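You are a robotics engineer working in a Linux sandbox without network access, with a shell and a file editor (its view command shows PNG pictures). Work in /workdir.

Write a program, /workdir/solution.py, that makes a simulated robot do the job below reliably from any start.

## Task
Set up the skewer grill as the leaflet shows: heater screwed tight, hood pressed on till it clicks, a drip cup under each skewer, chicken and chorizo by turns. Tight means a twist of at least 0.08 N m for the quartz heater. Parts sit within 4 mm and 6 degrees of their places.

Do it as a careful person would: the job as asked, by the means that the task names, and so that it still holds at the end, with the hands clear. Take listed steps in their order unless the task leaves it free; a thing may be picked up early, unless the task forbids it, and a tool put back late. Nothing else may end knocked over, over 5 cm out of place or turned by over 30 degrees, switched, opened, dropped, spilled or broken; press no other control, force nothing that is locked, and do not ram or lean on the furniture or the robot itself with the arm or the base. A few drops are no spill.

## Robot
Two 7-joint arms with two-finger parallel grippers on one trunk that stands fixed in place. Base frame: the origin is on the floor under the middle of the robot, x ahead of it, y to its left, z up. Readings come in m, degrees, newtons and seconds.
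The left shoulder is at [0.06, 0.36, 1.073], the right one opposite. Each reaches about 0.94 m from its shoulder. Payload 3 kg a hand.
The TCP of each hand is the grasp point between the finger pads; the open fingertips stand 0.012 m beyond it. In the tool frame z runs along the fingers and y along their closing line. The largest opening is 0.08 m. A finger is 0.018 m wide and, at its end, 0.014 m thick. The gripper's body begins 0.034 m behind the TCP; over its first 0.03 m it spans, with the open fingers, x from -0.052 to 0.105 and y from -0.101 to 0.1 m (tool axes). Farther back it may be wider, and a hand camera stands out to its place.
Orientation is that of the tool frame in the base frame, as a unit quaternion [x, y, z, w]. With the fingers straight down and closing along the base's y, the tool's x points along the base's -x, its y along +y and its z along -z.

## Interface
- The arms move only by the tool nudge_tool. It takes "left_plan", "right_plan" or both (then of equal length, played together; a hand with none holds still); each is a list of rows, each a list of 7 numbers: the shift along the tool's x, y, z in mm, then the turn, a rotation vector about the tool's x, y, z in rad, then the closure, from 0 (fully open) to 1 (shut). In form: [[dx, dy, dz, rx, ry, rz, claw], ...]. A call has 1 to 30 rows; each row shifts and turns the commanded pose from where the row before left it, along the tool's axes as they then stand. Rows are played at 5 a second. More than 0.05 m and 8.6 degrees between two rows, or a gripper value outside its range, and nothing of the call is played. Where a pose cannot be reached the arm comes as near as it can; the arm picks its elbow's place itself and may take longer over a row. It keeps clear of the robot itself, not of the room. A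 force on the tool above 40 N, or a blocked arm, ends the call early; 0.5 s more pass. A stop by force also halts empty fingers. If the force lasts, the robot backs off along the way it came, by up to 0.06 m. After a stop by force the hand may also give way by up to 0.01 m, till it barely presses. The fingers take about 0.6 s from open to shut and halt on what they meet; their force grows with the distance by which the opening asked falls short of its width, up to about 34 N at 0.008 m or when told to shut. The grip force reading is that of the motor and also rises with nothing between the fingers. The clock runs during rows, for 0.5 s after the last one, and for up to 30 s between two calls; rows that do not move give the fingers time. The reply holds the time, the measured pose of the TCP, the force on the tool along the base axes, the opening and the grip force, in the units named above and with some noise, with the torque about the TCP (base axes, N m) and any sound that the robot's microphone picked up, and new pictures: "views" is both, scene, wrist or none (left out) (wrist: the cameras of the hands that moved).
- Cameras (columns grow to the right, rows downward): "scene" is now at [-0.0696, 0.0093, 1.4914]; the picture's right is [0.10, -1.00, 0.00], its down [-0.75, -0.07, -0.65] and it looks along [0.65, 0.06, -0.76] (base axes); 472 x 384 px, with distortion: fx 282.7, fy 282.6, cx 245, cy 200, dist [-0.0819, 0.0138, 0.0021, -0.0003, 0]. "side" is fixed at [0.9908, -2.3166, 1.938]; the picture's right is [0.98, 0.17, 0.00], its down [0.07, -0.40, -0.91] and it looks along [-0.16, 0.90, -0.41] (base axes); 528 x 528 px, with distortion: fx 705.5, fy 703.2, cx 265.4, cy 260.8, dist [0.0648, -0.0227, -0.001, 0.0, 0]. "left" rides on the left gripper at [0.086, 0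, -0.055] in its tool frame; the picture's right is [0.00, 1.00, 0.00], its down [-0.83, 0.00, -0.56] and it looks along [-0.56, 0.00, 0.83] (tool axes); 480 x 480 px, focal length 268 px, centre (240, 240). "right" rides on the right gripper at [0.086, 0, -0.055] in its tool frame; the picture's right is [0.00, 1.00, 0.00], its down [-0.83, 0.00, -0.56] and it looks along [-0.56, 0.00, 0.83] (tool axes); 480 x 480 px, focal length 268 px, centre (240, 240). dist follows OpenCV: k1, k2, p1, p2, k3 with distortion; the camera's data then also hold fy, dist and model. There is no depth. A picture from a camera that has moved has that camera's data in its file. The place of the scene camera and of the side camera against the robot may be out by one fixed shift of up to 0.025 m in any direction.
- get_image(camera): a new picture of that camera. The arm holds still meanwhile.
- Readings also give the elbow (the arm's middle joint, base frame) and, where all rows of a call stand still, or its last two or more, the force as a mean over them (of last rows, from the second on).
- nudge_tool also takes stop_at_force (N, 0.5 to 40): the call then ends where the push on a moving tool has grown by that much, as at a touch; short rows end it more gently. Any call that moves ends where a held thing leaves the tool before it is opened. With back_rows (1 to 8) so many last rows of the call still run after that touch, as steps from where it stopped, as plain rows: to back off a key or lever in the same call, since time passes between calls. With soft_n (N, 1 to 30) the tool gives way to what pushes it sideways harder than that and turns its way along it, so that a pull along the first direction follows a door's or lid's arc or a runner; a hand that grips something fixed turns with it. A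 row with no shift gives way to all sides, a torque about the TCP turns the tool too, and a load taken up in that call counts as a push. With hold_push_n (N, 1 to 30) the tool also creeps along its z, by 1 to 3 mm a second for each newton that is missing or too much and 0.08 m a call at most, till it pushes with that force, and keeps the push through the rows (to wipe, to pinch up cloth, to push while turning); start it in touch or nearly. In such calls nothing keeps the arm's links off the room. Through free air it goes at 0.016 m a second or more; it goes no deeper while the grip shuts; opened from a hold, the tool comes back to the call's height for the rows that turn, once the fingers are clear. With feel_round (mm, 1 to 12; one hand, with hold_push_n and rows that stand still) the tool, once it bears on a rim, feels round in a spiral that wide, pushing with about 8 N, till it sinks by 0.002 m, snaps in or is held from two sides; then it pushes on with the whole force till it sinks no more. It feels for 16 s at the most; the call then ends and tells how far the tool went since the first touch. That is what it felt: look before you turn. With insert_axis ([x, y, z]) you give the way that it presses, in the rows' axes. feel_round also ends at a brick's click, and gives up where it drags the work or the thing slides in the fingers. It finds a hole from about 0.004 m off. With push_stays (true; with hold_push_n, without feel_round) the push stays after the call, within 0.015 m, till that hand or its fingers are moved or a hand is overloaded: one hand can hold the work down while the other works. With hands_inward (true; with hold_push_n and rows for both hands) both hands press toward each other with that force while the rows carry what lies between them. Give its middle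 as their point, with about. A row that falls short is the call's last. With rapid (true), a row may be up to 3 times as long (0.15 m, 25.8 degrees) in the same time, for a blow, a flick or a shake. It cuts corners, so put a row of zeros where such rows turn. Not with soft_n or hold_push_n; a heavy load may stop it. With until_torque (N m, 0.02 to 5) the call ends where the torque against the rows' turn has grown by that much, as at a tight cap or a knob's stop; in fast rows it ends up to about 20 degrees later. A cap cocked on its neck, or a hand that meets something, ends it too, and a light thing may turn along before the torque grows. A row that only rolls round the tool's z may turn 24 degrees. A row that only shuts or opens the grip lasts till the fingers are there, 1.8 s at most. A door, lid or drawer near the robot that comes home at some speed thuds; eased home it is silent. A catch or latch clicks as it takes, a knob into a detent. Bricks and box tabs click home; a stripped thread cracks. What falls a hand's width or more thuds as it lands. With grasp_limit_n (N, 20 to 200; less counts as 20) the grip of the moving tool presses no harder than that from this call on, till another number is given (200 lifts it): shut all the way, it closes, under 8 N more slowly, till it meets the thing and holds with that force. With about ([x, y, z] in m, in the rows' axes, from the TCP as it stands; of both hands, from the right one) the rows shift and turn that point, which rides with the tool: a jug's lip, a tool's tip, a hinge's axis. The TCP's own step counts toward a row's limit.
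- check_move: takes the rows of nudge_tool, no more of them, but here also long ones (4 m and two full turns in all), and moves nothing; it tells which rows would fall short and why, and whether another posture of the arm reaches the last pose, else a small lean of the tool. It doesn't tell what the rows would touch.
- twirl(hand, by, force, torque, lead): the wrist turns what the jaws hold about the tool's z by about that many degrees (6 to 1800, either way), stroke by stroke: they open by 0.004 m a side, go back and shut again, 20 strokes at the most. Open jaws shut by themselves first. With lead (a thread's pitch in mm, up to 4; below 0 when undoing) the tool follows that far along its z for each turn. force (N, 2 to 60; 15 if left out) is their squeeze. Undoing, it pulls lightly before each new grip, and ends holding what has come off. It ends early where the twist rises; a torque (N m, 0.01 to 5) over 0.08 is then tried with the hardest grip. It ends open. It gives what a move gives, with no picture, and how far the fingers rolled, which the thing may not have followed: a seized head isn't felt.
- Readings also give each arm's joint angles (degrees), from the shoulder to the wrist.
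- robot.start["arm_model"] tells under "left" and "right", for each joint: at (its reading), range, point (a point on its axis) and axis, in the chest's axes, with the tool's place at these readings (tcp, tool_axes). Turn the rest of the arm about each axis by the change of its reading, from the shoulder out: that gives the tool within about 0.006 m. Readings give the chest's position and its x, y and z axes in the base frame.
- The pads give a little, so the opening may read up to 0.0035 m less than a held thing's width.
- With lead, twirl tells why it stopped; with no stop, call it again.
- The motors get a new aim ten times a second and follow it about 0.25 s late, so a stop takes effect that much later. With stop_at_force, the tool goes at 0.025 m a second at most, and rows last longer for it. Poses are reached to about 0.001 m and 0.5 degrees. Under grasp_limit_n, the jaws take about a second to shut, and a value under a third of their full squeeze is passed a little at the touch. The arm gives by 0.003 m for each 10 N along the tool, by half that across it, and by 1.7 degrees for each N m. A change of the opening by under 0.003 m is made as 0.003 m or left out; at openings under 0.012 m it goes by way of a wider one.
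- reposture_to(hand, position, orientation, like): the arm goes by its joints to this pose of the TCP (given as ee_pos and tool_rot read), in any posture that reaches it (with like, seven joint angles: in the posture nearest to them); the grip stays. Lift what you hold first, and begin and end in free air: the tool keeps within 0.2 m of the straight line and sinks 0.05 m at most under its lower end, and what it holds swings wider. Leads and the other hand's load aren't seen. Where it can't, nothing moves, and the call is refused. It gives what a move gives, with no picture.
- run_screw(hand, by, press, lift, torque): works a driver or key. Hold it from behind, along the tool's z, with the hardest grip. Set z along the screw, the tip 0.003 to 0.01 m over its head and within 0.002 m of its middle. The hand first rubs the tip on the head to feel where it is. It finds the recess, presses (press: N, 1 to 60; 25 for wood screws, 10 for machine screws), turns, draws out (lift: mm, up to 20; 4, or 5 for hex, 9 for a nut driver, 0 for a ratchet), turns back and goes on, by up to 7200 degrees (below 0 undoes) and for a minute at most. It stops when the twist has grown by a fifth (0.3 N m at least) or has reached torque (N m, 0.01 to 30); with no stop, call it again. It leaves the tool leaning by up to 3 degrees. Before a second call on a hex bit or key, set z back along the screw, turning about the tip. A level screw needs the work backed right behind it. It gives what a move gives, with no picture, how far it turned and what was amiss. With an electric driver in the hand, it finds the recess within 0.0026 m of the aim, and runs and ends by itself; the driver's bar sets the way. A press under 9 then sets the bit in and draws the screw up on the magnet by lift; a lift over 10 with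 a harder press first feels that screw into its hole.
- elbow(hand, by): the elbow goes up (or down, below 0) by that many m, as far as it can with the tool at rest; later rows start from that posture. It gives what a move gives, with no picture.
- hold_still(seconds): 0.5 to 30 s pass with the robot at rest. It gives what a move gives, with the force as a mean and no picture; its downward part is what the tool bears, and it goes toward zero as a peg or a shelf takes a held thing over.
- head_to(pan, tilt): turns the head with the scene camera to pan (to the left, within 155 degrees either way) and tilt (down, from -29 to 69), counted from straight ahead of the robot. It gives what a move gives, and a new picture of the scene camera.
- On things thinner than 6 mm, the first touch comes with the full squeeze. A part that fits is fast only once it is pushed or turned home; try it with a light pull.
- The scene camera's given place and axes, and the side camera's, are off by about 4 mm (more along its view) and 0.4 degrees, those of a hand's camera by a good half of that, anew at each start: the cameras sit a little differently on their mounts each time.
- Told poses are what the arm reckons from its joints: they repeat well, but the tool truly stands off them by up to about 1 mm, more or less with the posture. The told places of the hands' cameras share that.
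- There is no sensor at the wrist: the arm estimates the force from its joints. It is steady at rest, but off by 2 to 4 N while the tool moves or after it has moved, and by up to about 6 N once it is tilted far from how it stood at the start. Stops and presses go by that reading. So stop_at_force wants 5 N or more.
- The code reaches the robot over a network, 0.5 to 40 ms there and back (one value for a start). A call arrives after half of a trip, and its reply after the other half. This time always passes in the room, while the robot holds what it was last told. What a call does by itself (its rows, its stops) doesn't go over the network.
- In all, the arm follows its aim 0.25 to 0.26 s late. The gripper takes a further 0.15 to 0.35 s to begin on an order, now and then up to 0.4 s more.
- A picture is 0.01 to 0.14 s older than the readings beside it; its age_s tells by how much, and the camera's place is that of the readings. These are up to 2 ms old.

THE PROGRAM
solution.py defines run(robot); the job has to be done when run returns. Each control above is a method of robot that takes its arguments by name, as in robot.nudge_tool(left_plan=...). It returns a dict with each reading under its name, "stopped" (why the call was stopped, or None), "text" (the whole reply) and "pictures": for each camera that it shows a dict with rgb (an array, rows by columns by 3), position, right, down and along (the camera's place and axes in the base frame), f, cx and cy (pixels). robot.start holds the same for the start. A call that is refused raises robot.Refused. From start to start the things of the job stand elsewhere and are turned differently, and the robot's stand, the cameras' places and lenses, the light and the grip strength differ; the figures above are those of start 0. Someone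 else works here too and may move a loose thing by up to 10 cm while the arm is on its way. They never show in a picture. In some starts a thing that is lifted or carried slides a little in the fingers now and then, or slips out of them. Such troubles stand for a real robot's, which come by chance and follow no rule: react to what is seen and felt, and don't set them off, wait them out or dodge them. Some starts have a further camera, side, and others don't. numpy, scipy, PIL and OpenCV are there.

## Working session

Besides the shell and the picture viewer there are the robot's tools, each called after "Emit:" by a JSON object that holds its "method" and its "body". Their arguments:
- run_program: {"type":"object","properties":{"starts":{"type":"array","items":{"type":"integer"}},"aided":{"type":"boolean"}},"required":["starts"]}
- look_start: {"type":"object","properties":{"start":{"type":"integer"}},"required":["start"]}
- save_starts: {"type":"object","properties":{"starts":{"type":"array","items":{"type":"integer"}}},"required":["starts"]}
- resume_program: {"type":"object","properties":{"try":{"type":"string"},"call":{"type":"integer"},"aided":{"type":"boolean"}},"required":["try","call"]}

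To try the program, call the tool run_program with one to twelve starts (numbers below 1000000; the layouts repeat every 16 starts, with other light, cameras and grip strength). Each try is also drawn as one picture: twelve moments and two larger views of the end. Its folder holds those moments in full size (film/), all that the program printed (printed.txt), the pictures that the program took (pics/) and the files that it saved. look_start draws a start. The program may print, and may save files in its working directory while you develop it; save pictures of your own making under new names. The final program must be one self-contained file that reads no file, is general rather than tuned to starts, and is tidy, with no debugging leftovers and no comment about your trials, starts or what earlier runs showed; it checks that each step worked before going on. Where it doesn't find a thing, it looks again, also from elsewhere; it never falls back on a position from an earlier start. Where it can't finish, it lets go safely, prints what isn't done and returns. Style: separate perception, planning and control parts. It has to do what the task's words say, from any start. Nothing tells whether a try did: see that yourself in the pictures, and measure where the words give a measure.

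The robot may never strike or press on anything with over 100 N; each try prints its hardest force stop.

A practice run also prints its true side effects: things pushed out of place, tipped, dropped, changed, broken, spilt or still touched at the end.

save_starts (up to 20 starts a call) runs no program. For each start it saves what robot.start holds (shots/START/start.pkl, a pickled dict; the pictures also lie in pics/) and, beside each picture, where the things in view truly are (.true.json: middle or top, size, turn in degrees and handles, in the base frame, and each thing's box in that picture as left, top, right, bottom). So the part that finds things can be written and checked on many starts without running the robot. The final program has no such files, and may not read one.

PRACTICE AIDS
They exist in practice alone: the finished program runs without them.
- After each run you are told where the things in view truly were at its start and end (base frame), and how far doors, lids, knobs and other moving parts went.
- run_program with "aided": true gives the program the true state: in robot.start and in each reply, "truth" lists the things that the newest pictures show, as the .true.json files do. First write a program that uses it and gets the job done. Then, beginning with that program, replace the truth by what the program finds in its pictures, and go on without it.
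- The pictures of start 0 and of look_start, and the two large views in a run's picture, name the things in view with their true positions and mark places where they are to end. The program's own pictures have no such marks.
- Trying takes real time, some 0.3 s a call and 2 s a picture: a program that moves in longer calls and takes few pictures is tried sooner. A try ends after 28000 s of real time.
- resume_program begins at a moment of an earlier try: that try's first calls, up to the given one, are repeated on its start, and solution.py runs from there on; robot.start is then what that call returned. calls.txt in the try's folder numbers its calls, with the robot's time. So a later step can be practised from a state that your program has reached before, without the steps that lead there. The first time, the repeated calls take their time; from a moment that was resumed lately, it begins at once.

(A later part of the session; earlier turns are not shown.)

View /workdir/v/ends_023.png

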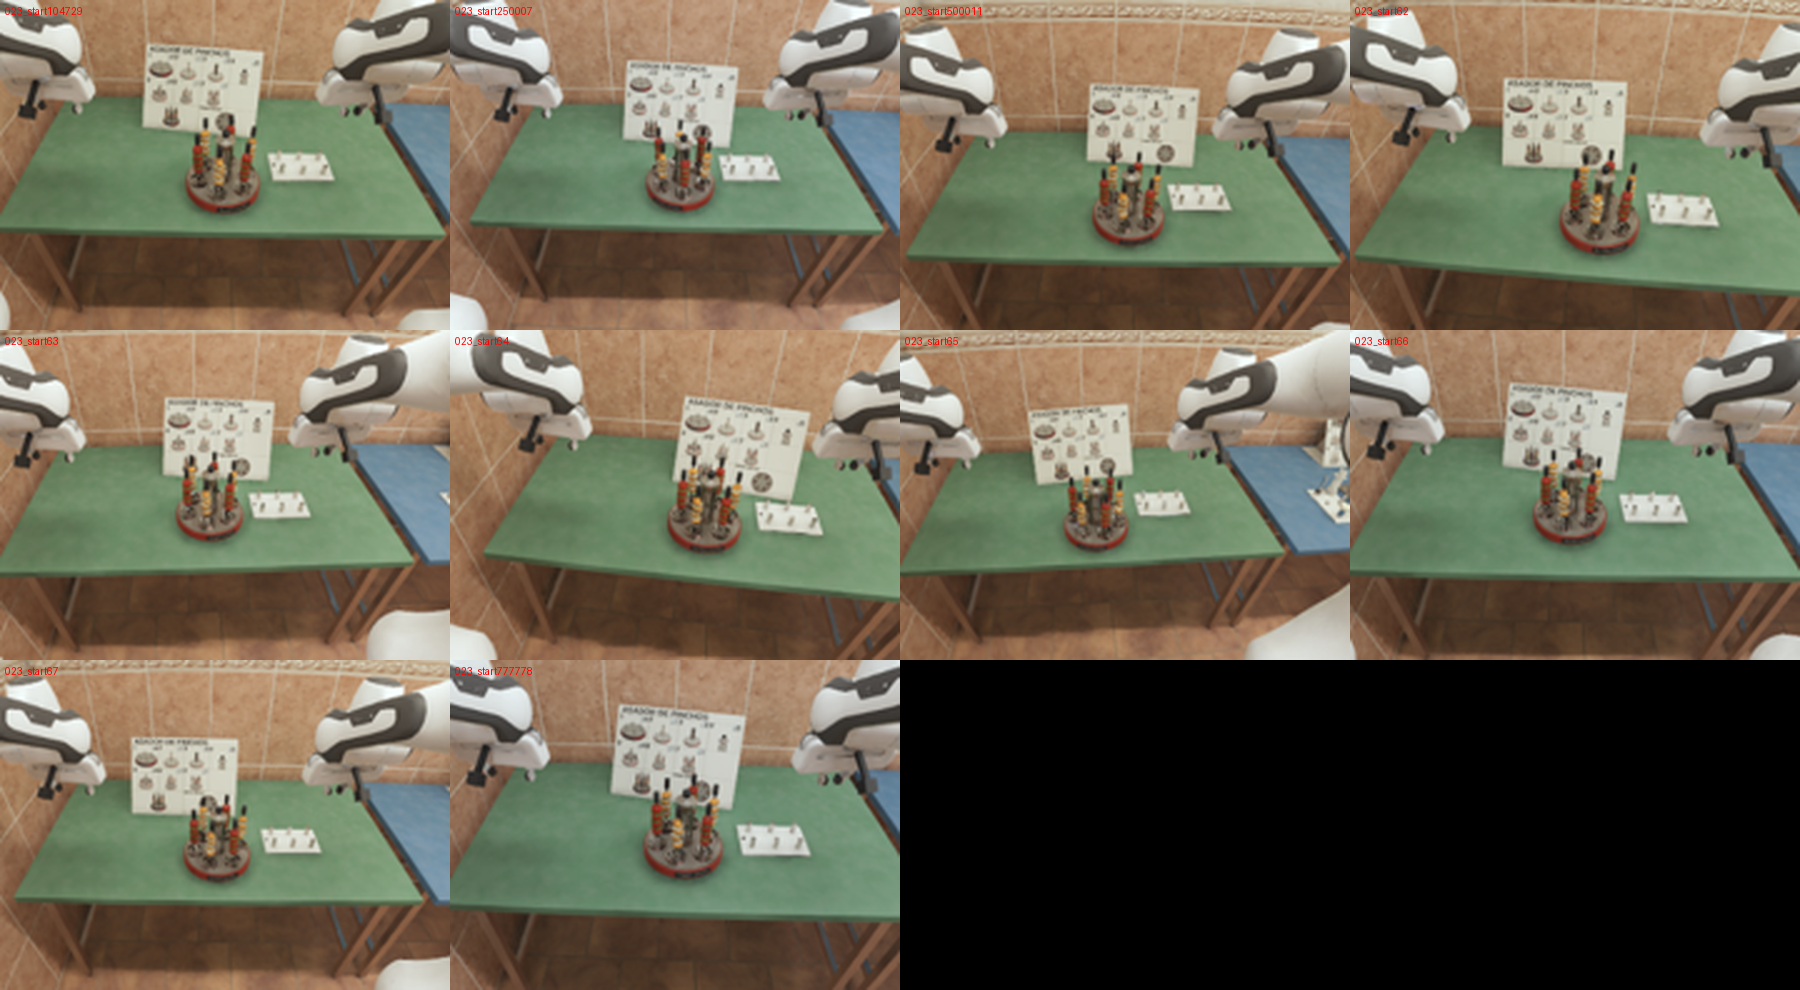

